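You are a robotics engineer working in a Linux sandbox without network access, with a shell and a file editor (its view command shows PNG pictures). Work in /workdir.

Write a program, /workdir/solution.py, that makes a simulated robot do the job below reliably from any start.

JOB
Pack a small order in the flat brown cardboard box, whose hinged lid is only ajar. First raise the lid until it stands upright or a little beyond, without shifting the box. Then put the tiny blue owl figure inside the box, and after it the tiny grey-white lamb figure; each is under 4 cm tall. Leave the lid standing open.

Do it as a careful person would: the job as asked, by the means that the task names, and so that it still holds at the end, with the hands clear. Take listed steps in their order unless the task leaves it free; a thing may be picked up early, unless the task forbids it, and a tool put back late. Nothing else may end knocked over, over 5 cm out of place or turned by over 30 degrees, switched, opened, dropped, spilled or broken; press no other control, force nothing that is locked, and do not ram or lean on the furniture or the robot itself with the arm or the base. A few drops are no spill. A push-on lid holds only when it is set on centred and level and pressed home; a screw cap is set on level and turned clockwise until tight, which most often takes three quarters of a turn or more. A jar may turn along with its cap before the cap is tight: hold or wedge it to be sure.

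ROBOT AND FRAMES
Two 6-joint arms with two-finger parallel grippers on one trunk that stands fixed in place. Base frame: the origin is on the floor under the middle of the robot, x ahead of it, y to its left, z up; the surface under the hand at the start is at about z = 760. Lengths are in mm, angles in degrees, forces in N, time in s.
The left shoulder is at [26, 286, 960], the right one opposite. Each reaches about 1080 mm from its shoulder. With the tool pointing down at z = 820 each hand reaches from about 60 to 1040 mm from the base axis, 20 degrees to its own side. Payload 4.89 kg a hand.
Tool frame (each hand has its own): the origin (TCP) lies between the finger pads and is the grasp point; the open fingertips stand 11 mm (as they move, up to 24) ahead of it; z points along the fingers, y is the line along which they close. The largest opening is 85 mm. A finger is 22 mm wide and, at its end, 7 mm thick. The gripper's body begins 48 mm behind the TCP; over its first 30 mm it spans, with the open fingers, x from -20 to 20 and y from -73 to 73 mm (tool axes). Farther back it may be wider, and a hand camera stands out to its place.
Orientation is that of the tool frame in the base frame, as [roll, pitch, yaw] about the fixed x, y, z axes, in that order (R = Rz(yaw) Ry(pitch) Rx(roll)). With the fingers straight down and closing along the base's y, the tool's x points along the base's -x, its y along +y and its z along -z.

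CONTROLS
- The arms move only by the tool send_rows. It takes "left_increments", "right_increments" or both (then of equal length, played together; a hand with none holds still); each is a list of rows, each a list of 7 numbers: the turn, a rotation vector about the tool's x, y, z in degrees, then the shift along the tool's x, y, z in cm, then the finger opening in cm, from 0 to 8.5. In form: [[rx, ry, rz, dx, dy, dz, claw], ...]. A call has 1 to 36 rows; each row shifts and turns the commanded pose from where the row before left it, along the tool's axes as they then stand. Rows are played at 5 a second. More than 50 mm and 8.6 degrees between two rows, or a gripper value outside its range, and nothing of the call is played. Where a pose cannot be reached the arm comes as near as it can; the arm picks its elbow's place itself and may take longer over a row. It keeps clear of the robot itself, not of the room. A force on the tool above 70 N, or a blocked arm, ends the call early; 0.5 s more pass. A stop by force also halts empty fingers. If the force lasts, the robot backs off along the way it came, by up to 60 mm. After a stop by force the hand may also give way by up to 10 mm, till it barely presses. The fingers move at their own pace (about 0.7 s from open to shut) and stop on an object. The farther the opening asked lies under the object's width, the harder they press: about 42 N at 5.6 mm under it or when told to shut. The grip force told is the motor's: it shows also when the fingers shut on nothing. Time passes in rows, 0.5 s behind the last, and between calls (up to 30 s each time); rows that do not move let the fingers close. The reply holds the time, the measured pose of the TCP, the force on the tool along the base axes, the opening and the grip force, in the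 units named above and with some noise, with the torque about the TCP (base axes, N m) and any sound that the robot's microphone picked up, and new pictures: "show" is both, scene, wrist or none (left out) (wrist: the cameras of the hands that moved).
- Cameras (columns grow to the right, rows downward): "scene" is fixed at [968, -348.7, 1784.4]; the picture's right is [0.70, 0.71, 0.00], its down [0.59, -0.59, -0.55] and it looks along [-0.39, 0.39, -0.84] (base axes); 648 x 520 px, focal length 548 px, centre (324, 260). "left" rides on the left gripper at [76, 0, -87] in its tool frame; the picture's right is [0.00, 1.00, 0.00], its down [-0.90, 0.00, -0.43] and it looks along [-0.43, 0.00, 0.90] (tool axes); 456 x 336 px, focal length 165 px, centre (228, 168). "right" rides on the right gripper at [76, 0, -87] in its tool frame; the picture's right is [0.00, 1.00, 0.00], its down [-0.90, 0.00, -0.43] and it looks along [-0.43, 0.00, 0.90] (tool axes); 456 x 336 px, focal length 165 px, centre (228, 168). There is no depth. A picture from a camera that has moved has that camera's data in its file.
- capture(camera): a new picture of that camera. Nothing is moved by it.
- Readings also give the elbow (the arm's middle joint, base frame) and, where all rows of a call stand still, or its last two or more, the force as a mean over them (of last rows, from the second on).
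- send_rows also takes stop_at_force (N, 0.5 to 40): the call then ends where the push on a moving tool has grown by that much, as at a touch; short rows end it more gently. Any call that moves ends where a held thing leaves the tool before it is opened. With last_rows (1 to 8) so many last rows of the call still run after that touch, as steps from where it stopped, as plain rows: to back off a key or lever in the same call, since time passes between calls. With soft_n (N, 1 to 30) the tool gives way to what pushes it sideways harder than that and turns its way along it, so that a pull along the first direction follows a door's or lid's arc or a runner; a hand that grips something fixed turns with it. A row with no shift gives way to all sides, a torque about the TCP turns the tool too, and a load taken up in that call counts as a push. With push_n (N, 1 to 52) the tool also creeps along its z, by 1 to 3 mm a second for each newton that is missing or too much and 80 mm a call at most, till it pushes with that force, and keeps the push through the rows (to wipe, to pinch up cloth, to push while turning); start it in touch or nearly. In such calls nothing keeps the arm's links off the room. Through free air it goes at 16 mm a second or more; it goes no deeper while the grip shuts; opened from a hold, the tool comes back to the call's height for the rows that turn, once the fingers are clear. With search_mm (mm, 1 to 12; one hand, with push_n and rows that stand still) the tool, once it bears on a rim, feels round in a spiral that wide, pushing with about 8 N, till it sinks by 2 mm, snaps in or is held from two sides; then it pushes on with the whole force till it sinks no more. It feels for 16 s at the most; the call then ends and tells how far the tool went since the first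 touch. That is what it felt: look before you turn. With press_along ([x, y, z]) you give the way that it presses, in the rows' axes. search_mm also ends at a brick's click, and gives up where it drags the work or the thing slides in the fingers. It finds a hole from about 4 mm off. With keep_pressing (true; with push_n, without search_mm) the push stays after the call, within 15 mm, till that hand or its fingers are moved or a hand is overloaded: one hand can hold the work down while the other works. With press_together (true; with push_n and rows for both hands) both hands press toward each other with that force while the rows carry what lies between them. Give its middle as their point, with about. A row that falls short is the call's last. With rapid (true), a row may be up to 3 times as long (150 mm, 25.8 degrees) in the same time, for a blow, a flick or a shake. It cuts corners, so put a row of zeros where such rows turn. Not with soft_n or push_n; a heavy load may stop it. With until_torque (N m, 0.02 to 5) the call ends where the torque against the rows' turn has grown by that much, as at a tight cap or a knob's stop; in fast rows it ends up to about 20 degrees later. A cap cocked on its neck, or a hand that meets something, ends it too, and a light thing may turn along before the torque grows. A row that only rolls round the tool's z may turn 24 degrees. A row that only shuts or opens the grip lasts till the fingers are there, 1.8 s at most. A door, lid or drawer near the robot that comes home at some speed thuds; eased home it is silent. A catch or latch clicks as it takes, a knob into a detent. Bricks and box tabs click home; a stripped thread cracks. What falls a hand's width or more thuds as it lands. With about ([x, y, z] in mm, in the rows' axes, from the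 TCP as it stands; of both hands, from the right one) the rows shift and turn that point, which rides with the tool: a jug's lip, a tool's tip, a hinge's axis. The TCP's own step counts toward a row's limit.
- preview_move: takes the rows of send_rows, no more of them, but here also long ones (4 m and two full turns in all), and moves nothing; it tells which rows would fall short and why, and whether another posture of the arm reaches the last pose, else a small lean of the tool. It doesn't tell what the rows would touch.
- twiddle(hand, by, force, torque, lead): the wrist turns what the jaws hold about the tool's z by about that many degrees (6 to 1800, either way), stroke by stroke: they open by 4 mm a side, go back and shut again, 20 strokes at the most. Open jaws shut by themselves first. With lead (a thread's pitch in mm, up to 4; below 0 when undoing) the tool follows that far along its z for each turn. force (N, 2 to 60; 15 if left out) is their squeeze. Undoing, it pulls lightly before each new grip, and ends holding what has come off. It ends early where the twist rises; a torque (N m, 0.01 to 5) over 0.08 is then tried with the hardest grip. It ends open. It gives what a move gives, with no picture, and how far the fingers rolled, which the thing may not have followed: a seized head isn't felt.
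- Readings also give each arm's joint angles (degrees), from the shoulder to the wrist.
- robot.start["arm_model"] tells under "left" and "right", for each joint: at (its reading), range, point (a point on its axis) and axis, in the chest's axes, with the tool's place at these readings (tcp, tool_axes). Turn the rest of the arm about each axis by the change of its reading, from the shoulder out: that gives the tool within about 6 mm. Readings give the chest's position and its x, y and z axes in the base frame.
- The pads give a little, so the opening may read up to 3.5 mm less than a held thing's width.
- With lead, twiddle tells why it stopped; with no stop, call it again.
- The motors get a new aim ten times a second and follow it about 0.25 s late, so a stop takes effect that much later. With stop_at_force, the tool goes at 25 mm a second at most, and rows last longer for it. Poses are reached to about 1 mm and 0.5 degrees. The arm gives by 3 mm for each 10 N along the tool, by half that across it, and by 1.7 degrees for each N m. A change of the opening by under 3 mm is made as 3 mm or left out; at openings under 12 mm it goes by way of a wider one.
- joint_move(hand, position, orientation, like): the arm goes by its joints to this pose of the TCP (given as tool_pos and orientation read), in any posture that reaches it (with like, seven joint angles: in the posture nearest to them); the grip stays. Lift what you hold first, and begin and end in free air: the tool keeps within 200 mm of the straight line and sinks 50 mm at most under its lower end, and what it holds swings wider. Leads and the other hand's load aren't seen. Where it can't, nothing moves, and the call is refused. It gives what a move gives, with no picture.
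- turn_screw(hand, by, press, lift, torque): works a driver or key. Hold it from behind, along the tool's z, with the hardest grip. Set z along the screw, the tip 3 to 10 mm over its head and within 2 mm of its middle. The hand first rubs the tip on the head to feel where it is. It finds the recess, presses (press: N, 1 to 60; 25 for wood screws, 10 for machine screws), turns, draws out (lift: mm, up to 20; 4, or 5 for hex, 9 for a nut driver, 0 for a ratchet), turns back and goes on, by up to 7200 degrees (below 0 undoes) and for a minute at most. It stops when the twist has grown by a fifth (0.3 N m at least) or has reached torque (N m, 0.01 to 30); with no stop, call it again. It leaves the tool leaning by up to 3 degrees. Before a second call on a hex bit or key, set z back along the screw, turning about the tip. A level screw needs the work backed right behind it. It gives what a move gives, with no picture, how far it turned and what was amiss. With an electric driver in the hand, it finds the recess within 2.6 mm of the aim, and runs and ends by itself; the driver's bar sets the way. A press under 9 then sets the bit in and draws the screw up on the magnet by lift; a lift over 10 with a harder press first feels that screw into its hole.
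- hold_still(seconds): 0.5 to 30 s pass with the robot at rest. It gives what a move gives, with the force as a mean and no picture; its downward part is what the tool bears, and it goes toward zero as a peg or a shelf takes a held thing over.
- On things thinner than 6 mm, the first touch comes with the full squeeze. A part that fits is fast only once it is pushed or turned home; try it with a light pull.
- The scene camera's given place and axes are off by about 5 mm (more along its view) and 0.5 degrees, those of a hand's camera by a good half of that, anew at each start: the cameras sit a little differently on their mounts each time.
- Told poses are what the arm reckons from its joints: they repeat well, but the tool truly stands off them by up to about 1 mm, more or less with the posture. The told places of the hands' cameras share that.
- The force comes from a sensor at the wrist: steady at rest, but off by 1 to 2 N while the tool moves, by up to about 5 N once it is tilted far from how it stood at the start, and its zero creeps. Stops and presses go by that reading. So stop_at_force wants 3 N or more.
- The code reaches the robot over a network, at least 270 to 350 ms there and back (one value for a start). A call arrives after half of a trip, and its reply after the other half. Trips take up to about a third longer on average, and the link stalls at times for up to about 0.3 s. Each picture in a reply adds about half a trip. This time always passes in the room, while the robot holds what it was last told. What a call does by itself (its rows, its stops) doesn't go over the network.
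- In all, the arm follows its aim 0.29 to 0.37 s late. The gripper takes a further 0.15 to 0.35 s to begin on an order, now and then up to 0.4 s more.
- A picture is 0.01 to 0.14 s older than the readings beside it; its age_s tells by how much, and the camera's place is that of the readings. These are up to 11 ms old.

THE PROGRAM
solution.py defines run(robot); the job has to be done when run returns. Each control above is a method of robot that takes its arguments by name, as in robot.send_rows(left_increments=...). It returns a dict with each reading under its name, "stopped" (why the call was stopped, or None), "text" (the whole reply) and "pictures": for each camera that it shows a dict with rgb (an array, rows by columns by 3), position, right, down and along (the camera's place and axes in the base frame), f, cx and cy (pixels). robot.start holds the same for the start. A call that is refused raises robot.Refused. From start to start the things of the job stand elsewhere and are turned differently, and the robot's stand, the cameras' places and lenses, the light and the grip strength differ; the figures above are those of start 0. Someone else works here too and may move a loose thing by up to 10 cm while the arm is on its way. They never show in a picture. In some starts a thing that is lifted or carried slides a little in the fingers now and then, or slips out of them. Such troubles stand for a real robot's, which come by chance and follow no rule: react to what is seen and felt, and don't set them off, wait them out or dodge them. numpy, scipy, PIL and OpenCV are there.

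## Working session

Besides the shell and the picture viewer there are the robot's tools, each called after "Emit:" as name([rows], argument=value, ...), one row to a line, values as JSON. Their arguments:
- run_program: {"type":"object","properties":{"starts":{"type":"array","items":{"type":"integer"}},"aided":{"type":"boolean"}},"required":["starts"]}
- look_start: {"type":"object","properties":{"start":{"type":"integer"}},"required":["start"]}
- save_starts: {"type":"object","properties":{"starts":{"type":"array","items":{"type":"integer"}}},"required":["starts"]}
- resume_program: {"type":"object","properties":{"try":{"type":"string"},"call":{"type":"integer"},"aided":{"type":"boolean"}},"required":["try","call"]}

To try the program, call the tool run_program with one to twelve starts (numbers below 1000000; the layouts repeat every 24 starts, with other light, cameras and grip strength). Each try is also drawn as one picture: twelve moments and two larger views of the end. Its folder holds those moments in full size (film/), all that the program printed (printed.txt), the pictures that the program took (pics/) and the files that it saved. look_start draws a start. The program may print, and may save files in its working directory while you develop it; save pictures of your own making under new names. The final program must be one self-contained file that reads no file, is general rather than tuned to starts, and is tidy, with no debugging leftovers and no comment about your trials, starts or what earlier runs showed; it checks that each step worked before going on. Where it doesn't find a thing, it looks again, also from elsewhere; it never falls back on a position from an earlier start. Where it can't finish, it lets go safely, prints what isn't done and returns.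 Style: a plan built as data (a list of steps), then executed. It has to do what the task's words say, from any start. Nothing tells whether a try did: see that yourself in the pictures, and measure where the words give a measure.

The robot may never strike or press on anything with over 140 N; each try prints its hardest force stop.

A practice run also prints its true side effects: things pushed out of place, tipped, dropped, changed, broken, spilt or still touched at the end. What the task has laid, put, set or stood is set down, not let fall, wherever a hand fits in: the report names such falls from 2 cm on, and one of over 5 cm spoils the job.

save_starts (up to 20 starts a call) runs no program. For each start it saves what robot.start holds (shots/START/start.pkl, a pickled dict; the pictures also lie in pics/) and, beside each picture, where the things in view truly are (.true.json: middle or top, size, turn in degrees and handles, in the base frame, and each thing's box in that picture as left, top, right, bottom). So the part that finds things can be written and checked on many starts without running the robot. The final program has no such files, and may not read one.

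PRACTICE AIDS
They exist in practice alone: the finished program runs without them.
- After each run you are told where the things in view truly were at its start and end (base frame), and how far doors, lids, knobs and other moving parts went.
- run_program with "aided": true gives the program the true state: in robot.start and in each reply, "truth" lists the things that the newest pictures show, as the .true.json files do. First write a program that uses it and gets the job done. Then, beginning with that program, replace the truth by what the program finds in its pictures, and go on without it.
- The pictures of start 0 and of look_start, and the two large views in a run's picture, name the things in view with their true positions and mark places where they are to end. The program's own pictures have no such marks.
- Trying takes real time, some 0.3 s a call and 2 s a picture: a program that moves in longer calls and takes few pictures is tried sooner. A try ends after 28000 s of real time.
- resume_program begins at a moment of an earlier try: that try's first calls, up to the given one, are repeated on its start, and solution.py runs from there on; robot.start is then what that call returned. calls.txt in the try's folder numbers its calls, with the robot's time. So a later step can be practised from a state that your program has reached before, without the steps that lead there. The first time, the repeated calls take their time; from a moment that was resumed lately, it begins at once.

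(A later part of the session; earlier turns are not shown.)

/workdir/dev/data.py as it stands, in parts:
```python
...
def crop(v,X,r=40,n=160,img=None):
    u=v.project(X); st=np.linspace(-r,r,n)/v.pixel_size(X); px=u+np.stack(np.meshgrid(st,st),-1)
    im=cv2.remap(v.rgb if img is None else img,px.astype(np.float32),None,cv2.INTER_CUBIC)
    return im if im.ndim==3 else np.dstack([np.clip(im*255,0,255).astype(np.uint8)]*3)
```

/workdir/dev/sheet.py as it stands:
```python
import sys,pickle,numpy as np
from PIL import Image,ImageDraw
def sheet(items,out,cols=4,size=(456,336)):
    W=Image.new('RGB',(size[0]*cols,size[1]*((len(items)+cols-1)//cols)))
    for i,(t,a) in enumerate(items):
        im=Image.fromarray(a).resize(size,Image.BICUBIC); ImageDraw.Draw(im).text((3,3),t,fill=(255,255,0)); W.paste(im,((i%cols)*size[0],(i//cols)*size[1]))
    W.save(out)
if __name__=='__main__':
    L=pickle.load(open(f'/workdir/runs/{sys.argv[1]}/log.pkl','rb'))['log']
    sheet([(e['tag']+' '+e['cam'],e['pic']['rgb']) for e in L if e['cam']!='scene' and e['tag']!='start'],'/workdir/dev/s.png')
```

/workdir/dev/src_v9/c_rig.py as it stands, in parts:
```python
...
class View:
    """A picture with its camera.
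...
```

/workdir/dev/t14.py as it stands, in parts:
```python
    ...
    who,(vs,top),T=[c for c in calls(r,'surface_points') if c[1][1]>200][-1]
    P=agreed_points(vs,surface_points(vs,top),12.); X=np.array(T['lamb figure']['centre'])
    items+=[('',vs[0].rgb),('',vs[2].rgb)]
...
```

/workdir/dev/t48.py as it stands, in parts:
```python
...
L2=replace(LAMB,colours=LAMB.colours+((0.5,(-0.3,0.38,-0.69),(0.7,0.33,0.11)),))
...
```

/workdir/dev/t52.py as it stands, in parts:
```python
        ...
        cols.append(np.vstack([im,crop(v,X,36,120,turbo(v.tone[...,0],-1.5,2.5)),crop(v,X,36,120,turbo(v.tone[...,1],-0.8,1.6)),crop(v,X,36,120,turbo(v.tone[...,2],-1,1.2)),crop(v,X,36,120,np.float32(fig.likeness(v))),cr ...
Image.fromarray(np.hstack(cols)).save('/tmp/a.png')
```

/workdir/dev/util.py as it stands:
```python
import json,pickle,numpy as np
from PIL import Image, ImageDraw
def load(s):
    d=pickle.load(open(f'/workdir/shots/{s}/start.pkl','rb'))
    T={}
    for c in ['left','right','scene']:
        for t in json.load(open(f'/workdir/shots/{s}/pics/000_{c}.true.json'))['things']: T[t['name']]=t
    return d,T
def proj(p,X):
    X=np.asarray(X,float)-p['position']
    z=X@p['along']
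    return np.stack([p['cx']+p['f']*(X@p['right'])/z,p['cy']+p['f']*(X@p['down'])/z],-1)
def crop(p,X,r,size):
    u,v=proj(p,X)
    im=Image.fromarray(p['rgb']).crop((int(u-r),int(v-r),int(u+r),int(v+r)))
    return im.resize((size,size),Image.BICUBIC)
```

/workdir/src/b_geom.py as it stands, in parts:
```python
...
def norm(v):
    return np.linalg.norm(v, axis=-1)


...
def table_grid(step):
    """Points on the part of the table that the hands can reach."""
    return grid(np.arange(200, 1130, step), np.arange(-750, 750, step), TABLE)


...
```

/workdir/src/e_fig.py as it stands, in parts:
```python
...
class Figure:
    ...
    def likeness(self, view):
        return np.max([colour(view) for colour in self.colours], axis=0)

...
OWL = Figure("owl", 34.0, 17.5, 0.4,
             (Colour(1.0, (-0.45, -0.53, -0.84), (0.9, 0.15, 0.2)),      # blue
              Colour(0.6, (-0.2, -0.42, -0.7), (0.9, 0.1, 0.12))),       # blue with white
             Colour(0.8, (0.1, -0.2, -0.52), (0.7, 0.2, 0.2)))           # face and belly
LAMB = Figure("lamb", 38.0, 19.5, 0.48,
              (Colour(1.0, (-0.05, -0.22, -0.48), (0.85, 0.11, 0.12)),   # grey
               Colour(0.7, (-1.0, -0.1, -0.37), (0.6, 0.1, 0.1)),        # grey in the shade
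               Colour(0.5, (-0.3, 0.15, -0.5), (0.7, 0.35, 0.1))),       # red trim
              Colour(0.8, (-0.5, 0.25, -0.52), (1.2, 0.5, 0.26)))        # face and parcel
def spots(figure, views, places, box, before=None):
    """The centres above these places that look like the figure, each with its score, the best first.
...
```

```bash
cd /workdir; cat src/c_rig.py src/d_box.py; ls dev; cat dev/logger.py dev/dropper.py dev/show.sh
```

```text
# ---------------------------------------------------------------- the robot

class View:
    """A picture with its camera.

    tone holds, for each pixel, the logarithms of green, red/green and green/blue, less those of
    the table's wood in this camera. clear marks the pixels in which the robot does not show.
    """

    def __init__(self, camera, picture, balls, wood=None):
        self.camera = camera
        self.rgb = picture["rgb"]
        self.position = np.array(picture["position"], float)
        self.axes = np.stack([picture["right"], picture["down"], picture["along"]], -1)
        self.focal = picture["f"]
        self.centre = np.array([picture["cx"], picture["cy"]]) - 0.5
        self.clear = np.ones(self.rgb.shape[:2], np.float32)
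        rays = self.rays(self.pixels())
        for centre, radius in zip(*balls):
            offset = centre - self.position
            if norm(offset) > radius + 15:
                self.clear *= rays @ offset < np.sqrt(offset @ offset - radius ** 2)
        red, green, blue = cv2.split(np.log(cv2.GaussianBlur(self.rgb.astype(np.float32), (0, 0), 0.8) + 4))
        tone = cv2.merge([green, red - green, green - blue])
        if wood is None:
            seen = self.sample(tone * self.clear[..., None], self.project(table_grid(15.0))).reshape(-1, 3)
            wood = np.median(seen[(seen[:, 1] > 0.12) & (seen[:, 2] - seen[:, 1] > 0.1)], axis=0)
        self.wood = wood
        self.tone = tone - wood

    def shifted(self, offset):
        """The same picture, with its camera's place corrected."""
        view = copy(self)
        view.position = self.position + offset
        return view

    def pixels(self):
        return np.moveaxis(np.indices(self.clear.shape)[::-1], 0, -1)

    def project(self, points):
        local = (points - self.position) @ self.axes
        return self.centre + self.focal * local[..., :2] / np.maximum(local[..., 2:], 1.0)

    def rays(self, pixels):
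        flat = (pixels - self.centre) / self.focal
        return unit(np.concatenate([flat, np.ones_like(flat[..., :1])], -1) @ self.axes.T)

    def at_height(self, pixels, z):
        rays = self.rays(pixels)
        return self.position + rays * (z - self.position[2]) / np.minimum(rays[..., 2:], -1e-3)

    def pixel_size(self, points):
        """How many mm a pixel covers at these points."""
        return (points - self.position) @ self.axes[:, 2] / self.focal

    @staticmethod
    def sample(image, pixels):
        """The image's values at these pixels; zero outside it."""
        flat = pixels.reshape(-1, 2)
        spots = np.resize(flat, (len(flat) // 1024 + 1, 1024, 2)).astype(np.float32).clip(-9, 9999)
        values = cv2.remap(image, spots, None, cv2.INTER_LINEAR).reshape(-1, *image.shape[2:])
        return values[:len(flat)].reshape(pixels.shape[:-1] + image.shape[2:])


class Rig:
    """Moves the arms by poses and keeps the newest readings."""
    ROW_TURN = 7.5

    def __init__(self, robot):
        self.robot = robot
        self.reply = robot.start
        self.arms = {hand: Arm(hand, robot.start) for hand in HANDS}
        self.opening = {hand: 85.0 for hand in HANDS}
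        self.home = {hand: self.joints(hand) for hand in HANDS}
        self.wood = {}
        self.scene_offset = np.zeros(3)
        self.first_views = {camera: self.view(camera, picture) for camera, picture in robot.start["pictures"].items()}
        self.wood = {camera: view.wood for camera, view in self.first_views.items()}

    def joints(self, hand):
        return np.delete(self.reply[hand + "_joint angles"], 2)

    def pose(self, hand):
        turn = Rotation.from_euler("xyz", self.reply[hand + "_orientation"], degrees=True)
        return np.array(self.reply[hand + "_tool_pos"], float), turn.as_matrix()

    def width(self, hand):
        return self.reply[hand + "_width"]

    def balls(self, hand):
        return self.arms[hand].balls(self.joints(hand), min(self.width(hand), 85.0))

    def view(self, camera, picture):
        balls = [np.concatenate(part) for part in zip(*map(self.balls, HANDS))]
        view = View(camera, picture, balls, self.wood.get(camera))
        return view if camera in HANDS else view.shifted(self.scene_offset)

    def look(self, camera):
        return self.view(camera, self.robot.capture(camera=camera)["pictures"][camera])

    def follow(self, hand, poses, step=40.0, **options):
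        """Goes through the poses in straight lines. Returns why the robot stopped early, if it did."""
        rows = []
        p, R = self.pose(hand)
        for goal_p, goal_R in poses:
            turn = Rotation.from_matrix(R.T @ goal_R).as_rotvec(degrees=True)
            count = int(max(norm(goal_p - p) / step, norm(turn) / self.ROW_TURN)) + 1
            for _ in range(count):
                row = [*turn / count, *(goal_p - p) @ R / count / 10, self.opening[hand] / 10]
                rows.append([float(value) for value in row])
                R = R @ Rotation.from_rotvec(turn / count, degrees=True).as_matrix()
            p = goal_p
        for first in range(0, len(rows), 36):
            self.reply = self.robot.send_rows(**{hand + "_increments": rows[first:first + 36]}, **options)
            if self.reply["stopped"]:
                return self.reply["stopped"]
        return None

    def move(self, hand, poses, **options):
        """Like follow, where any stop is trouble."""
        stopped = self.follow(hand, poses, **options)
        if stopped:
            raise Trouble(f"the {hand} arm was stopped: {stopped}")

    def set_fingers(self, hand, opening):
        if opening != self.opening[hand]:
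            self.opening[hand] = opening
            self.reply = self.robot.send_rows(**{hand + "_increments": [[0, 0, 0, 0, 0, 0, opening / 10]] * 2})

    def travel(self, space, goal, step=40.0, height_cost=0.0):
        """Takes the arm to the joints goal by a free route, with a pause at each corner."""
        arm = space.arm
        if abs(self.joints(arm.hand) - goal).max() < 1:
            return
        route = space.route(self.joints(arm.hand), goal, height_cost)
        if route is None:
            raise Trouble(f"the {arm.hand} arm finds no free way")
        poses = []
        for a, b in zip(route, route[1:]):
            p, R = arm.pose(np.linspace(a, b, 30))
            effort = np.maximum(norm(np.diff(p, axis=0)) / step, turn_between(R[1:], R[:-1]) / self.ROW_TURN)
            effort = np.cumsum(np.r_[0, effort + 1e-6])
            marks = np.linspace(0, effort[-1], int(effort[-1] * 1.05) + 2)[1:]
            share = np.interp(marks, effort, np.linspace(0, 1, 30))
            poses += zip(*arm.pose(a + np.r_[share, 1][:, None] * (b - a)))
        self.move(arm.hand, poses, step=step * 1.1)
        if norm(self.pose(arm.hand)[0] - poses[-1][0]) > 12:
            raise Trouble(f"the {arm.hand} arm fell short of its goal")


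# ---------------------------------------------------------------- seeing the box

def yellowness(tone):
    return tone[..., 2] - tone[..., 1]


def cardboard(view):
    """For each pixel, how like cardboard it is: as red as the wood, but less yellow."""
    tone = cv2.GaussianBlur(view.tone, (0, 0), 1.0)
    return np.exp(-((yellowness(tone) + 0.15) / 0.085) ** 4 - (tone[..., 1] / 0.2) ** 4)


def box_panels(box):
    """The box's flat panels, each as a corner and two sides."""
    w, d, h = box.HALF_WIDTH, box.HALF_DEPTH - box.WALL / 2, box.HEIGHT
    tab, flap, side = box.TAB_HALF_WIDTH, box.FLAP_HALF_WIDTH, w - box.WALL / 2
    body = [[(-w, s * d, 0), (2 * w, 0, 0), (0, 0, h)] for s in (-1, 1)]
    body += [[(s * side, -d, 0), (0, 2 * d, 0), (0, 0, h)] for s in (-1, 1)]
    body += [[(-side, -d, 2), (2 * side, 0, 0), (0, 2 * d, 0)]]
    lid = [[(-w, 0, 0), (2 * w, 0, 0), (0, box.LID_LENGTH, 0)],
           [(-tab, box.LID_LENGTH, 0), (2 * tab, 0, 0), (0, box.TAB_END - box.LID_LENGTH, 0)],
           [(-flap, box.FLAP_AT, 0), (2 * flap, 0, 0), (0, 0, -box.FLAP_DEPTH)]]
    return np.concatenate([np.array(part) @ axes.T + np.outer([1, 0, 0], origin)
                           for part, (origin, axes) in ((body, box.frame()), (lid, box.lid_frame()))])


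def box_edges(box):
    """Points along the box's edges, and the edges' directions there."""
    w, d, h = box.HALF_WIDTH, box.HALF_DEPTH, box.HEIGHT
    tab, flap, length = box.TAB_HALF_WIDTH, box.FLAP_HALF_WIDTH - 8, box.LID_LENGTH
    corners = [(-w, -d), (w, -d), (w, d), (-w, d), (-w, -d)]
    body = [[(*corner, z) for corner in corners] for z in (0, h)]
    body += [[(*corner, 0), (*corner, h)] for corner in corners[:4]]
    lid = [[(-w, 0, 0), (-w, length, 0), (-tab, length, 0), (-tab, box.TAB_END, 0),
            (tab, box.TAB_END, 0), (tab, length, 0), (w, length, 0), (w, 0, 0)],
           [(-flap, box.FLAP_AT, -box.FLAP_DEPTH), (flap, box.FLAP_AT, -box.FLAP_DEPTH)]]
    points, directions = [], []
    for lines, (origin, axes) in ((body, box.frame()), (lid, box.lid_frame())):
        for line in map(np.array, lines):
            for a, b in zip(line, line[1:]):
                count = int(norm(b - a) / 7)
                points.append(origin + np.linspace(a, b, 2 * count + 1)[1::2] @ axes.T)
                directions += [axes @ unit(b - a)] * count
    return np.concatenate(points), np.array(directions)


def hidden_by(box, points, eye):
    """Which of the points the box's panels hide from the eye."""
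    hidden = False
    for corner, a, b in box_panels(box):
        to_panel = np.linalg.inv([a, b, unit(np.cross(a, b))])
        near, far = (eye - corner) @ to_panel, (points - corner) @ to_panel
        crosses = (near[..., 2] * far[..., 2] < 0) & (abs(far[..., 2]) > 1.5)
        share = near[..., 2] / np.where(crosses, near[..., 2] - far[..., 2], 1.0)
        hit = (near + (far - near) * share[..., None])[..., :2]
        hidden = hidden | crosses & np.all((hit > 0) & (hit < 1), -1)
    return hidden


def edge_strength(view, pixels, normals, reach):
    """How clearly, from 0 to 1, a cardboard edge runs through each pixel moved along its normal."""
    offsets = np.arange(-reach - 1.5, reach + 1.6, 0.5)
    spots = pixels[:, None] + offsets[:, None] * normals[:, None]
    along = normals[:, None, ::-1] * [1, -1]
    tone = np.mean([view.sample(view.tone, spots + k * along) for k in (-1.5, 0, 1.5)], axis=0)
    before, after = tone[:, :-6], tone[:, 6:]
    change = np.hypot((after - before)[..., 0] / 0.25, yellowness(after - before) / 0.08)
    brown = np.maximum(*(np.exp(-(yellowness(side) / 0.3 + 0.4) ** 4 - (side[..., 1] / 0.25) ** 4)
                         for side in (before, after)))
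    clear = view.sample(view.clear, spots).min(1) > 0.99
    return offsets[3:-3], brown * change ** 2 / (1 + change ** 2), clear


@dataclass(frozen=True)
class Fit:
    """A box, the mean strength of the edges found on its outline, and the views with their cameras corrected."""
    box: Box
    support: float
    views: list


def fit_box(box, views, reaches=(20, 14, 10, 7, 5, 4, 3), fit_lid=True):
    """Draws the box's outline onto the edges within each reach in turn. The cameras may sit a little off."""
    fields = ("x", "y", "facing", "lid")
    cameras = sorted({view.camera for view in views})
    play = np.concatenate([(0.3, 0.3, 0.6) if camera in HANDS else (1.2, 1.2, 1.2) for camera in cameras])
    mounts = np.zeros(len(play))
    slots = [3 * cameras.index(view.camera) + np.arange(3) for view in views]
    found = []
    for reach in reaches:
        points, directions = box_edges(box)
        nudged = [box_edges(replace(box, **{field: getattr(box, field) + 1}))[0] for field in fields]
        stiffness = np.diag(np.r_[0.05, 0.05, 0.2, 2.0 if fit_lid else 1e9, 0.05 / play ** 2])
        pull = -stiffness @ np.r_[np.zeros(4), mounts]
        found = []
        for view, slot in zip(views, slots):
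            shift = view.axes @ mounts[slot]
            pixels = view.project(points + shift)
            along = view.project(points + shift + directions) - pixels
            normals = along[:, ::-1] * [1, -1] / (norm(along)[:, None] + 1e-9)
            size = max(np.median(view.pixel_size(points)), 0.6)
            offsets, strength, clear = edge_strength(view, pixels, normals, max(round(reach / size), 2))
            use = clear & (norm(along) * size > 0.3) & ~hidden_by(box, points + shift, view.position)
            strength = strength[use]
            peaks = strength * (strength == ndimage.maximum_filter1d(strength, 5, axis=1))
            best = np.argmax(peaks * np.exp(-0.7 * (offsets / offsets[-1]) ** 2), axis=1)
            weight = peaks[np.arange(len(best)), best] ** 2 / (1 + (2 * offsets[best] / offsets[-1]) ** 2)
            moved = nudged + [points + axis for axis in view.axes.T]
            slopes = np.zeros((len(best), len(pull)))
            slopes[:, np.r_[:4, 4 + slot]] = np.stack(
                [dot(view.project(p + shift) - pixels, normals)[use] for p in moved], -1)
            stiffness += slopes.T * weight @ slopes
            pull += slopes.T * weight @ offsets[best]
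            found += list(peaks[:, abs(offsets) <= max(1.5, 2.5 / size)].max(1))
        step = np.linalg.solve(stiffness, pull)
        box = replace(box, **{field: float(getattr(box, field) + change) for field, change in zip(fields, step)})
        mounts += step[4:]
    corrected = [view.shifted(-view.axes @ mounts[slot]) for view, slot in zip(views, slots)]
    # The edges of a lid that is all but shut are the box's own, and prove nothing.
    return Fit(box, np.clip(box.lid / 15, 0, 1) * np.sum(found) / (len(found) + 10), corrected)


def coverage(box, view, likeness):
    """How much more cardboard than other things the box's silhouette covers, in units of the lid's area."""
    silhouette = np.zeros(likeness.shape, np.uint8)
    for corners in np.array([(1, 0, 0), (1, 1, 0), (1, 1, 1), (1, 0, 1)]) @ box_panels(box):
        cv2.fillConvexPoly(silhouette, np.int32(view.project(corners).clip(-9999, 9999).round()), 1)
    pixel = view.pixel_size(box.lid_frame()[0] + 80 * UP)
    return np.sum(silhouette * view.clear * (2 * likeness - 1)) * pixel ** 2 / (2 * box.HALF_WIDTH * box.LID_LENGTH)


def best_fit(expected, guesses, views, reaches, fit_lid=True):
    """Of the fits from these guesses, the one whose outline and silhouette match the views best.

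    A close call goes to the expected box's lid angle.
    """
    images = [cardboard(view) for view in views]

    def merit(fit):
        covered = np.mean([coverage(fit.box, view, image) for view, image in zip(fit.views, images)])
        return fit.support + 2 * covered - 0.008 * min(abs(fit.box.lid - expected.lid), 10)

    return max((fit_box(guess, views, reaches, fit_lid) for guess in guesses), key=merit)


def refit_box(box, views):
    """Like fit_box, but tries all lid angles, since the lid's edges are easily taken for each other."""
    fit = fit_box(box, views)
    fit = best_fit(box, [replace(fit.box, lid=lid) for lid in range(11, 116, 3)], fit.views, (6, 4, 3))
    return fit_box(fit.box, fit.views, (7, 5, 4, 3, 3))


def box_shift(box, views):
    """How far from where it is thought to be the views show the box."""
    shifts = [shift for shift in product(range(-100, 101, 25), repeat=2) if norm(shift) < 115]
    guesses = [replace(box, x=box.x + dx, y=box.y + dy) for dx, dy in shifts]
    return best_fit(box, guesses, views, (14, 9, 5, 4, 3), fit_lid=False).box.shift_from(box)


def box_guesses(views, lids, near=None):
    """Poses in which the box's panels fall on cardboard in all views, and its surroundings don't."""
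    likeness = [np.dstack([cardboard(view) * view.clear, view.clear]) for view in views]

    def share(centres, shapes, unseen):
        seen = sum(view.sample(image, view.project(centres[..., None, :] + shape)).sum(-2)
                   for view, image, shape in zip(views, likeness, shapes))
        return (seen[..., 0] + 8 * unseen) / (seen[..., 1] + 8)

    centres = table_grid(20.0)
    core = np.array(list(product((-55, 0, 55), (-55, 0, 55), (5, 55))))
    ring = 175 * heading(np.arange(0, 360, 15))
    score = share(centres, [core] * len(views), 0) - 0.7 * share(centres, [ring] * len(views), 1)
    if near is not None:
        score[norm(centres - near.frame()[0]) > 150] = -2
    peaks = (score == ndimage.maximum_filter(score, 9)) & (score > score.max() - 0.25)
    steps = np.arange(-50, 51, 10.0)
    inside = np.array(list(product([1], (0.04, 0.5, 0.96), (0.06, 0.5, 0.94))))
    guesses = []
    for centre in centres[peaks][np.argsort(-score[peaks])[:3]]:
        places = centre + grid(steps, steps, 0).reshape(-1, 3)
        for facing, lid in product(range(0, 360, 10), lids):
            box = Box(centre[0], centre[1], facing, lid)
            points, directions = (part[::4] for part in box_edges(box))
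            around = []
            for view in views:
                rays = unit(points - view.position)
                aside = 14 * unit(np.cross(rays, directions))
                beside = np.concatenate([points + aside, points - aside])
                behind = view.position + 3 * (beside - view.position)
                around.append(beside[~hidden_by(box, behind, view.position)] - centre)
            shape = (inside @ box_panels(box)).reshape(-1, 3) - centre
            fit = share(places, [shape] * len(views), 0) - share(places, around, 1)
            guesses.append((fit.max(), Box(*places[fit.argmax(), :2], facing, lid)))
    best = []
    for _, box in sorted(guesses, key=lambda guess: -guess[0]):
        if all(box.shift_from(other) > 35 or box.lid != other.lid for other in best):
            best.append(box)
    return best[:4 + 2 * len(lids)]


def find_box(views, lids, near=None):
    """The fit that the views support best; lids are rough angles to start from."""
    guesses = box_guesses(views, lids, near) + ([] if near is None else [near])
    fits = sorted((fit_box(guess, views) for guess in guesses), key=lambda fit: -fit.support)
    return max((refit_box(fit.box, views) for fit in fits[:4]), key=lambda fit: fit.support)


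addclose.py
aided.py
base.py
boxes.png
closeset.py
data.py
dropper.py
ed.py
exp1.py
feas.py
figs.png
grip.png
logger.py
mover.py
ov.py
ov2.png
ov2.py
run49.sh
s.png
sheet.py
sheet0.png
sheet1.png
sheet2.png
sheet3.png
show.sh
slamb.png
sowl.png
src_v8
src_v9
t1.py
t10.py
t11.py
t12.py
t13.py
t14.py
t15.py
t16.py
t17.py
t18.py
t19.py
t2.py
t20.py
t21.pkl
t21.py
t22.py
t23.py
t24.py
t25.py
t26.py
t27.py
t28.py
t29.py
t3.py
t30.py
t31.py
t32.py
t33.py
t34.py
t35.pkl
t35.py
t36.py
t37.py
t38.py
t39.py
t4.py
t40.py
t41.py
t42.py
t43.py
t44.py
t45.py
t46.py
t47.py
t48.py
t49.py
t5.py
t50.py
t51.py
t52.py
t53.py
t54.py
t55.py
t56.py
t57.py
t6.py
t7.py
t8.py
t9.py
util.py


# ======== dev logging
import pickle as _pk, time as _time, sys as _sys
_LOG=[]; _T={}; _P=[]
def _note(r):
    for t in r.get('truth',[]) or []:
        if t['name']=='mailer box' and 'top' in t: continue
        _T[t['name']]=t
def _say(*a): _P.append(' '.join(str(x) for x in a))
def _who():
    f=_sys._getframe(2); n=[]
    while f:
        if f.f_code.co_name in('survey_box','look_inside','confirm_box','pick','last_look','find_box','guesses','locate','carry','raise_lid'): n.append(f.f_code.co_name)
        f=f.f_back
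    return '<'.join(n)
_SET=[0]
def _look(self,camera):
    r=self.robot.capture(camera=camera); _note(r); v=self.view(camera,r['pictures'][camera])
    v.idx=len(_LOG)
    _LOG.append(dict(tag=_who(),cam=camera,pic=r['pictures'][camera],T=dict(_T),seen=[t['name'] for t in r.get('truth',[]) or []],q={h:self.joints(h) for h in HANDS},w={h:self.width(h) for h in HANDS}))
    return v
Rig.look=_look
_CALLS=[]
def _idx(a):
    if isinstance(a,View): return ('view',getattr(a,'idx',None))
    if isinstance(a,list) and a and isinstance(a[0],View): return ('views',[getattr(v,'idx',v.camera) for v in a])
    if isinstance(a,Figure): return a.name
    if isinstance(a,list) and a and isinstance(a[0],Figure): return None
    if isinstance(a,list) and a and isinstance(a[0],np.ndarray) and a[0].size>100: return None
    if isinstance(a,Box): return ('box',a.x,a.y,a.facing,a.lid)
    if isinstance(a,np.ndarray) and a.size>100: return None
    return a
def _tb():
    if 'mailer lid' not in _T: return None
    l=_T['mailer lid'];piv=np.array(l['pivot']);az=azimuth_of(np.array(l['axis']))+90
    c=piv+85*heading(az); return Box(c[0],c[1],az,l['now'])
def _r(x,n=0): return np.round(np.asarray(x,float),n).tolist()
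def _wrap(name,show):
    f=globals()[name]
    def g(*a,**k):
        t=_time.process_time(); out=f(*a,**k); who=_who()
        _CALLS.append((name,who,[_idx(x) for x in a]))
        s=show(a,out,who)
        if s: _say(name,who,s,f'{_time.process_time()-t:.1f}s')
        return out
    globals()[name]=g
def _sb(a,out,who):
    b,s=out.box,out.support; t=_tb()
    return f'{_r([b.x,b.y,b.facing,b.lid],1)} sup {s:.2f}'+(f' err {_r([b.x-t.x,b.y-t.y,(b.facing-t.facing+180)%360-180,b.lid-t.lid],1)}' if t else '')
def _tf(F):
    t=_T.get(F.name+' figure'); return f" true {t['centre']} tilt {t['tilt']}" if t and 'centre' in t else ''
_wrap('refit_box',_sb)
_wrap('box_shift',lambda a,o,w: f'{o:.1f}'+(f' true {_tb().shift_from(a[0]):.1f}' if _tb() else ''))
_wrap('spots',lambda a,o,w: a[0].name+' '+' '.join(f'{s:.2f}@{_r(c)}' for c,s in o[:3])+_tf(a[0]))
_wrap('fit_figure',lambda a,o,w: f'{a[0].name} {_r(o[0],1)} axis {_r(o[1],1)} {o[2]:.2f}'+_tf(a[0]))
_wrap('examine',lambda a,o,w: f'{_r(o.centre,1)} score {o.score:.2f} contrast {o.contrast:.2f} level {o.level:.1f} n {o.around.tree.n}')
_wrap('contents',lambda a,o,w: ' '.join(f'{k.name}@{_r(c)}' for k,c in o.items())+_tf(OWL)+_tf(LAMB))
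_wrap('agreed_points',lambda a,o,w: None)
_wrap('surface_points',lambda a,o,w: 'ok')
_pl=Packer.placing
def _placing(self,G):
    o=_pl(self,G); g=o.grasp; _say('placing',g.hand,'tilt',g.tilt,'az',_r(azimuth_of(g.R[:,2])),_r(g.p,1),'->',(_r(o.p),_r(azimuth_of(o.R[:,2])),_r(np.degrees(np.arccos(-o.R[2,2])))),'room',_r(hand_room(o.p,o.R,g.opening,self.box.blocks()))); return o
Packer.placing=_placing
_fo=Rig.follow
def _follow(self,hand,poses,**k):
    o=_fo(self,hand,poses,**k)
    if o or 'stop_at_force' in k: _say('follow',_who(),(o or '')[:70],'short',_r(self.pose(hand)[0]-poses[-1][0],1),'w',self.width(hand))
    return o
Rig.follow=_follow
_sf=Rig.set_fingers
def _setf(self,hand,o):
    _sf(self,hand,o)
    if o==0: _say('shut',hand,self.width(hand))
Rig.set_fingers=_setf
_run=run
def run(robot):
    _note(robot.start)
    for c,p in robot.start['pictures'].items():
        _LOG.append(dict(tag='start',cam=c,pic=p,T=dict(_T),q={h:np.delete(robot.start[h+'_joint angles'],2) for h in HANDS},w={h:robot.start[h+'_width'] for h in HANDS}))
    try: _run(robot)
    finally:
        open('dev.txt','w').write('\n'.join(_P)+f'\ncpu {_time.process_time():.0f}\n')
        _pk.dump(dict(start={k:v for k,v in robot.start.items() if k!='pictures'},log=_LOG,calls=_CALLS),open('log.pkl','wb'))


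# ======== dev: drop each figure a few times, to practise the recovery
ATTEMPTS=12
_carry=Packer.carry; _dropped=[]
def _drop_carry(self):
    n=len(self.packed)
    if _dropped.count(n)>=3: return _carry(self)
    _dropped.append(n)
    rng=np.random.default_rng(int(abs(self.rig.first_views['scene'].position.sum())*10)+len(_dropped))
    g=self.held; h=g.hand; arm=self.rig.arms[h]
    if not _owl: _owl.append(self.last_seen[OWL])
    for _ in range(200):
        p=_owl[0]+[rng.uniform(-270,-40),rng.uniform(-80,230) if g.figure is OWL else rng.uniform(-150,200),0]; p[2]=871+rng.uniform(-25,10)
        q=arm.solve(p,g.R)
        if self.space(h).slack(q)>=-30 and min(b.distance(p*[1,1,0]+790*UP) for b in self.box.walls())>60: break
    self.rig.travel(self.space(h),q,step=30)
    self.rig.set_fingers(h,40); self.rig.set_fingers(h,0)
    _say('DROPPED at',_r(p))
    raise Trouble('dev drop')
_owl=[]
Packer.carry=_drop_carry
_guesses=Packer.guesses
def _few(self,figure):
    for i,g in enumerate(_guesses(self,figure)):
        if i==3:
            _say('GUESSES MISSED'); yield np.array(_T[figure.name+' figure']['centre'],float); return
        _say('guess',i,_r(g)); yield g
Packer.guesses=_few
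#!/bin/bash
for r in "$@"; do echo == $r; grep -v -e surface_points -e "follow[^(]*  short" -e "^spots look_inside<survey_box [a-z]*  true" /workdir/runs/$r/dev.txt | sed -e 's/ [0-9.]*s$//' -e 's/\.0\([],]\)/\1/g' -e 's/<locate//; s/<pick//; s/<survey_box//' -e 's/stopped in row.*short/STOP short/' | cut -c1-170; done
```

```bash
cd /workdir; cat dev/t28.py dev/t36.py dev/t48.py dev/data.py; ls runs
```

```text
from data import *
exec(compile(open('/workdir/src/f_job.py').read(),'f_job','exec'))
from multiprocessing import Pool
def job_(s):
    d,T=load(s); job=Packer(FakeRobot(d)); out=[]; rng=np.random.default_rng(s)
    for k in range(3):
        b=true_box(T); job.box=replace(b,lid=101.+rng.normal(0,1.5),x=b.x+rng.normal(0,4),y=b.y+rng.normal(0,4)); job.packed={}
        for F in (OWL,LAMB):
            c=np.array(T[F.name+' figure']['centre'],float)+rng.normal(0,2,3); sg=Sighting(c,UP,1,TABLE,Clutter()); best={}
            for g in job.grasps(F,sg): best.setdefault((g.hand,g.tilt),g)
            t0=time.time()
            try: o=job.placing(best.values()); g=o.grasp; pl=(o.p,o.R)
            except Trouble: out.append('FAIL'); continue
            out.append(f'{g.hand[0]}{g.tilt}>{np.degrees(np.arccos(-pl[1][2,2])):.0f}/{hand_room(o.p+np.outer([0,30,60,95],UP),o.R,g.opening,job.space(g.hand).blocks).min():.0f}({time.time()-t0:.0f}s)')
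            job.packed[F]=pl[0]+GRIP_AHEAD*pl[1][:,2]
    return s,out
if __name__=='__main__':
    with Pool(2) as p:
        for s,o in p.map(job_,range(24)): print(s,*o)
from data import *
exec(compile(open('/workdir/src/f_job.py').read(),'f_job','exec'))
d0,_=load(0); out=[]
for r,s,b,c,st in pickle.load(open('t35.pkl','rb')):
    job=Packer(FakeRobot({**st,'pictures':d0['pictures']})); job.box=Box(*b); cl=Clutter(); cl.tree=cKDTree(s[4]); sg=Sighting(*s[:4],cl)
    best={}
    for g in job.grasps(OWL,sg): best.setdefault((g.hand,g.tilt),g)
    g=job.placing(best.values()).grasp
    bowl=c+[55,6,0]; P=np.array(list(product((-11,0,11),[k*(g.opening/2+t) for k in (-1,1) for t in (0,7)],range(-20,25,4))),float)@g.R.T+g.p+(c-sg.centre)*[1,1,0]
    gap=np.hypot(norm((P-bowl)[:,:2])-34,np.maximum(P[:,2]-800,0)*0)[P[:,2]<802].min()
    out.append(f'{r[-2:]}:{g.hand[0]}{g.tilt}@{azimuth_of(g.R[:,2]):.0f}={gap:.0f}')
print(*out)
# cache of start scene views with truth
from data import *
if not os.path.exists('/tmp/scenes.pkl'):
    out=[]
    for s in range(24):
        V,T=start_views(s); out.append((s,V['scene'].__dict__,T))
    for p in sorted(glob.glob('/workdir/runs/00[4-9]_*/log.pkl')+glob.glob('/workdir/runs/01*/log.pkl')):
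        L=run_log(p); e=[e for e in L if e['tag']=='start' and e['cam']=='scene'][0]; T={}
        for x in L:
            for k,t in x['T'].items(): T.setdefault(k,t)
        out.append((p.split('/')[-2][-2:],view(e).__dict__,T))
    pickle.dump(out,open('/tmp/scenes.pkl','wb'))
S=pickle.load(open('/tmp/scenes.pkl','rb'))
L2=replace(LAMB,colours=LAMB.colours+((0.5,(-0.3,0.38,-0.69),(0.7,0.33,0.11)),))
for F in (LAMB,L2):
    out=[]; m=[]
    for s,x,T in S:
        v=View.__new__(View); v.__dict__=x
        t=T.get(F.name+' figure')
        if not t: out.append(f'{s}:none'); continue
        P=spots(F,[v],table_grid(4.0),None); c=np.array(t['centre'])
        r=[i for i,(x,_) in enumerate(P) if norm((x-c)[:2])<40]
        f=[sc for x,sc in P if norm((x-c)[:2])>=40]
        if r: m.append(P[r[0]][1]-f[0])
        if not r or m[-1]<0.2: out.append(f'{s}:'+(f'{r[0]}({P[r[0]][1]-f[0]:+.2f})' if r else 'MISS'))
    print(F.name,len(m),np.mean(m).round(3),*out)
import sys,time,pickle,glob,re,os; sys.path.insert(0,'/workdir/dev')
from util import load
from sheet import sheet
for _f in sorted(glob.glob('/workdir/src/[a-e]_*.py')): exec(compile(open(_f).read(),_f,'exec'))
def true_box(T):
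    l=T['mailer lid'];piv=np.array(l['pivot']);az=azimuth_of(np.array(l['axis']))+90
    c=piv+85*heading(az); return Box(c[0],c[1],az,l['now'])
class FakeRobot:
    def __init__(s,start): s.start=start
def start_views(s):
    d,T=load(s); rig=Rig(FakeRobot(d)); return rig.first_views,T
def run_log(path):
    D=pickle.load(open(path,'rb')); arms={h:Arm(h,D['start']) for h in HANDS}
    for e in D['log']:
        e['balls']=[np.concatenate(p) for p in zip(*[arms[h].balls(e['q'][h],min(85,e['w'][h])) for h in HANDS])]
    W={e['cam']:View(e['cam'],e['pic'],e['balls']).wood for e in D['log'] if e['tag']=='start'}
    for e in D['log']: e['wood']=W[e['cam']]
    return D['log']
def view(e):
    if 'view' not in e: e['view']=View(e['cam'],e['pic'],e['balls'],e['wood'])
    return e['view']
LOGS=sorted(glob.glob('/workdir/runs/00[45]_*/log.pkl'))
def draw_box(v,boxes,k=1):
    im=cv2.resize(v.rgb,None,fx=k,fy=k,interpolation=cv2.INTER_CUBIC)
    for b,c in zip(boxes,[(0,255,0),(0,100,255)]):
        P=box_edges(b)[0]; P=P[~hidden_by(b,P,v.position)]
        for u in (v.project(P)+0.5)*k: 
            if abs(u).max()<5000: cv2.circle(im,(int(u[0]),int(u[1])),1,c,-1)
    return im
def calls(run,name):
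    path=f'/workdir/runs/{run}/log.pkl'; L=run_log(path); C=pickle.load(open(path,'rb'))['calls']; out=[]
    def de(a):
        if isinstance(a,tuple) and a and a[0]=='views': return [view(L[i]) if isinstance(i,int) else view(next(e for e in L if e['tag']=='start' and e['cam']==i)) for i in a[1]]
        if isinstance(a,tuple) and a and a[0]=='box': return Box(*a[1:])
        if isinstance(a,str) and a in('owl','lamb'): return {'owl':OWL,'lamb':LAMB}[a]
        return a
    for n,who,args in C:
        if n==name:
            idx=[i for a in args if isinstance(a,tuple) and a and a[0]=='views' for i in a[1] if isinstance(i,int)]
            out.append((who,[de(a) for a in args],L[idx[-1]]['T'] if idx else L[0]['T']))
    return out
def crop(v,X,r=40,n=160,img=None):
    u=v.project(X); st=np.linspace(-r,r,n)/v.pixel_size(X); px=u+np.stack(np.meshgrid(st,st),-1)
    im=cv2.remap(v.rgb if img is None else img,px.astype(np.float32),None,cv2.INTER_CUBIC)
    return im if im.ndim==3 else np.dstack([np.clip(im*255,0,255).astype(np.uint8)]*3)
003_start7
004_start0
004_start1
005_start24
005_start26
005_start27
005_start28
005_start29
005_start30
005_start31
005_start32
006_start31
006_start7
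007_start14
007_start3
007_start31
008_start13
008_start4
008_start9
009_start34
009_start35
009_start36
009_start39
009_start40
009_start41
010_start42
010_start43
010_start44
010_start45
010_start46
010_start47
011_start49
011_start50
011_start51
011_start53
011_start55
011_start57
012_start52
012_start56
012_start61
013_start58
013_start59
013_start60
013_start62
014_start63
014_start64
014_start65
014_start66
014_start67
014_start68
```

```bash
cd /workdir/dev; sed -i 's/Sighting(c,UP,1,TABLE,Clutter())/Sighting(c,UP,1,1,TABLE,Clutter())/' t28.py; sed -i 's/sg=Sighting(\*s\[:4\],cl)/sg=Sighting(*s[:3],1,s[3],cl)/' t36.py; time python t28.py; time python t36.py
```

```text
0 l15>15/17(0s) l25>17/14(3s) l15>15/15(0s) l25>17/14(3s) l25>25/15(0s) l-25>25/14(2s)
1 l15>15/13(0s) r15>15/14(0s) l15>15/13(1s) r15>15/14(0s) l15>15/13(1s) r15>15/12(0s)
2 l15>23/13(3s) l33>25/10(1s) l15>23/13(2s) l33>25/7(1s) l15>23/13(2s) l33>25/10(1s)
3 l15>23/14(2s) l-25>17/9(2s) l15>23/14(1s) l-25>25/12(2s) l15>23/14(1s) l-25>17/9(2s)
4 r25>25/18(1s) r15>15/16(0s) r25>25/18(1s) r15>15/16(0s) r25>25/18(1s) r15>15/16(0s)
5 l15>15/13(0s) r33>25/15(2s) l15>15/15(0s) r33>25/15(2s) l15>15/13(0s) r33>25/15(2s)
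6 l15>15/16(0s) r5>5/14(0s) l15>15/16(0s) r15>15/14(0s) l15>15/16(0s) r5>5/14(0s)
7 l15>15/17(0s) r40>32/10(1s) l15>15/16(0s) r40>32/10(1s) l15>15/15(0s) r40>32/10(0s)
8 l15>15/16(0s) l40>32/14(1s) l15>15/18(0s) r40>32/14(1s) l15>15/18(0s) r40>32/14(1s)
9 l25>25/18(0s) r25>25/12(1s) l25>25/18(0s) r25>25/12(1s) l33>33/13(0s) r25>25/18(1s)
10 l25>25/13(2s) r25>17/12(1s) l15>15/13(1s) r15>15/12(1s) l15>15/14(0s) r15>15/12(1s)
11 r15>15/18(0s) r33>33/10(1s) r15>15/16(0s) r33>25/13(2s) r15>15/17(0s) r25>17/15(2s)
12 l15>15/18(0s) r15>15/15(0s) l15>15/18(0s) r15>15/15(0s) l15>15/18(0s) r15>15/15(0s)
13 l15>15/16(0s) r15>15/11(1s) l15>15/17(0s) r15>15/11(1s) l15>15/16(0s) r15>15/11(1s)
14 l15>23/14(2s) r25>25/14(1s) l25>25/13(2s) r25>25/14(1s) l25>25/13(2s) r25>25/14(1s)
15 l15>15/15(0s) r15>7/13(1s) l15>15/15(0s) r25>25/15(1s) l15>15/17(0s) r15>15/14(1s)
16 l15>15/17(0s) r25>25/15(1s) l15>15/16(0s) r25>25/15(1s) l15>15/17(0s) r25>25/16(1s)
17 l15>15/18(0s) r15>15/15(0s) l15>15/16(0s) r15>15/15(0s) l15>15/17(0s) r15>15/15(0s)
18 l15>15/16(0s) l25>17/14(3s) l15>15/16(0s) l25>17/14(3s) l15>15/16(0s) l25>17/14(3s)
19 r15>15/16(0s) r33>25/13(2s) r15>15/16(0s) r33>25/14(2s) r15>15/16(0s) r33>25/13(2s)
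20 l25>25/18(1s) r15>15/16(1s) l25>25/18(1s) r25>17/15(1s) l25>25/18(1s) r15>15/16(1s)
21 l25>25/14(1s) r15>15/14(1s) l25>25/14(1s) r25>17/15(1s) r25>25/19(1s) r25>17/15(1s)
22 l15>15/17(0s) r15>23/10(3s) l15>15/17(0s) r15>23/10(3s) l15>15/17(0s) r15>23/10(3s)
23 l15>15/18(0s) l33>25/14(2s) l15>15/16(0s) l33>25/14(2s) l15>15/16(0s) r33>25/14(1s)
14:l15@0=10 t3:l15@10=11 31:l5@0=12 34:l15@10=11 35:r15@0=10 36:l15@0=10 39:l15@0=10 40:l15@10=11 41:l15@0=10 42:l5@-170=12 43:l15@10=11 44:l15@0=10 45:l15@10=11 46:l15@10=11 47:l5@10=13 49:l15@10=11 50:l15@0=10 51:l25@10=9 53:l5@10=13 55:l15@10=11 57:l25@0=8
real	1m44.443s
user	3m8.507s
sys	0m11.726s

real	0m31.070s
user	0m29.310s
sys	0m1.925s
```

```bash
cd /workdir/dev; python - <<'E'
import re
s=open('t48.py').read()
s=re.sub(r"L2=replace.*\n","",s).replace("(LAMB,L2)","(LAMB,OWL)")
open('t48.py','w').write(s)
E
rm -f /tmp/scenes.pkl; time python t48.py
```

```text
lamb 71 0.324 2:0(+0.11) 9:0(+0.18) 13:0(+0.10) 23:0(+0.20) 27:0(+0.09) 29:0(+0.09) 31:0(+0.14) 32:0(+0.05) 31:0(+0.14) 31:0(+0.14) 13:0(+0.10) t9:0(+0.18) 39:0(+0.11) 42:0(+0.11) 50:14(-0.23) 51:0(+0.15) 57:0(+0.06) 61:0(+0.12) 63:1(-0.01) 64:0(+0.17)
owl 71 0.31 1:0(+0.17) 2:0(+0.04) 7:1(-0.10) 12:0(+0.16) t1:0(+0.17) 27:0(+0.07) 32:0(+0.12) t7:1(-0.10) 47:0(+0.07) 51:0(+0.16) 56:0(+0.15) 59:0(+0.17) 64:0(+0.11) 66:0(+0.10)
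real	1m42.597s
user	1m33.983s
sys	0m11.124s
```

```bash
cd /workdir/dev; grep -n -A8 '^OWL = ' src_v9/e_fig.py; cat > t58.py <<'E'
from data import *
S=pickle.load(open('/tmp/scenes.pkl','rb'))
L2=replace(LAMB,colours=(LAMB.colours[0],LAMB.colours[2]))
L3=replace(LAMB,colours=(LAMB.colours[0],replace(LAMB.colours[1],weight=0.5),LAMB.colours[2]))
for F in (LAMB,L2,L3):
    out=[]; m=[]
    for s,x,T in S:
        v=View.__new__(View); v.__dict__=x
        t=T.get(F.name+' figure')
        P=spots(F,[v],table_grid(4.0),None); c=np.array(t['centre'])
        r=[i for i,(x,_) in enumerate(P) if norm((x-c)[:2])<40]
        f=[sc for x,sc in P if norm((x-c)[:2])>=40]
        if r: m.append(P[r[0]][1]-f[0])
        if not r or m[-1]<0.1: out.append(f'{s}:'+(f'{r[0]}({P[r[0]][1]-f[0]:+.2f})' if r else 'MISS'))
    print(F.name,len(m),np.mean(m).round(3),*out)
ims=[]
for s,x,T in S:
    if s in('50','63',2,'32'):
        v=View.__new__(View); v.__dict__=x; c=np.array(T['lamb figure']['centre'],float)
        ims.append(np.vstack([crop(v,c,100,240),crop(v,c,100,240,LAMB.likeness(v))]))
cv2.imwrite('/tmp/a.png',np.hstack(ims)[...,::-1])
E
python t58.py; grep -n "^spots" ../runs/011_start50/dev.txt | cut -c1-200
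```

```text
119:OWL = Figure("owl", 34.0, 17.5, ((1.0, (-0.45, -0.53, -0.84), (0.9, 0.15, 0.2)),      # blue
120-                                 (0.6, (-0.2, -0.42, -0.7), (0.9, 0.1, 0.12))))       # blue with white
121-LAMB = Figure("lamb", 38.0, 19.5, ((1.0, (-0.05, -0.22, -0.48), (0.85, 0.11, 0.12)),  # grey
122-                                   (0.5, (-0.3, 0.15, -0.5), (0.7, 0.35, 0.1))))      # red trim
123-
124-
125-def spots(figure, views, places, box, before=None):
126-    """The centres above these places that look like the figure, each with its score, the best first.
127-
lamb 71 0.324 27:0(+0.09) 29:0(+0.09) 32:0(+0.05) 50:14(-0.23) 57:0(+0.06) 63:1(-0.01)
lamb 70 0.317 2:0(+0.09) 27:0(+0.06) 29:0(+0.04) 32:0(+0.04) 42:0(+0.07) 50:MISS 57:0(+0.05) 61:0(+0.01) 63:1(-0.01)
lamb 71 0.319 27:0(+0.07) 29:0(+0.07) 32:0(+0.05) 50:14(-0.23) 57:0(+0.05) 61:0(+0.08) 63:2(-0.03)
7:spots look_inside<survey_box owl  true [869.0, 132.0, 777.0] tilt 0 0.2s
8:spots look_inside<survey_box lamb  true [1035.0, 130.0, 779.0] tilt 0 0.3s
9:spots guesses<locate<pick owl 0.88@[864.0, 134.0, 768.0] 0.57@[716.0, 430.0, 768.0] 0.54@[720.0, 394.0, 790.0] true [869.0, 132.0, 777.0] tilt 0 0.9s
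11:spots locate<pick owl 0.78@[868.0, 130.0, 768.0] 0.48@[784.0, 230.0, 778.0] 0.44@[772.0, 326.0, 768.0] true [869.0, 132.0, 777.0] tilt 0 0.5s
26:spots look_inside<survey_box owl 0.88@[382.0, -78.0, 778.0] true [388.0, -80.0, 780.0] tilt 0 0.2s
27:spots look_inside<survey_box lamb 0.28@[384.0, -69.0, 790.0] true [1035.0, 130.0, 779.0] tilt 0 0.2s
28:spots guesses<locate<pick lamb 0.69@[948.0, -266.0, 790.0] 0.66@[856.0, 410.0, 768.0] 0.60@[612.0, 746.0, 790.0] true [1035.0, 130.0, 779.0] tilt 0 1.0s
30:spots locate<pick lamb 0.43@[964.0, -326.0, 768.0] 0.40@[964.0, -266.0, 768.0] 0.37@[788.0, -314.0, 768.0] true [1035.0, 130.0, 779.0] tilt 0 0.7s
35:spots locate<pick lamb 0.82@[720.0, 486.0, 768.0] 0.47@[796.0, 250.0, 768.0] 0.40@[944.0, 442.0, 768.0] true [1035.0, 130.0, 779.0] tilt 0 0.7s
42:spots guesses<locate<pick lamb 1.41@[376.0, -66.0, 768.0] 0.71@[868.0, 414.0, 768.0] 0.71@[956.0, -262.0, 790.0] true [1035.0, 130.0, 779.0] tilt 0 1.9s
44:spots locate<pick lamb 0.38@[380.0, -86.0, 768.0] 0.31@[184.0, -218.0, 768.0] true [1035.0, 130.0, 779.0] tilt 0 0.7s
46:spots locate<pick lamb 0.74@[720.0, 486.0, 768.0] 0.44@[796.0, 250.0, 768.0] 0.41@[944.0, 442.0, 768.0] true [1035.0, 130.0, 779.0] tilt 0 0.7s
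48:spots locate<pick lamb 0.41@[948.0, -266.0, 790.0] 0.39@[960.0, -322.0, 790.0] 0.36@[776.0, -350.0, 768.0] true [1035.0, 130.0, 779.0] tilt 0 0.7s
50:spots locate<pick lamb 1.11@[1036.0, 130.0, 778.0] 0.50@[932.0, 118.0, 790.0] 0.45@[1052.0, 194.0, 768.0] true [1035.0, 130.0, 779.0] tilt 0 0.7s
65:spots look_inside<survey_box owl 0.93@[383.0, -78.0, 778.0] true [388.0, -80.0, 780.0] tilt 0 0.1s
66:spots look_inside<survey_box lamb 0.98@[454.0, -88.0, 778.0] 0.28@[385.0, -69.0, 790.0] 0.23@[379.0, -86.0, 790.0] true [456.0, -92.0, 782.0] tilt 0 0.2s
```

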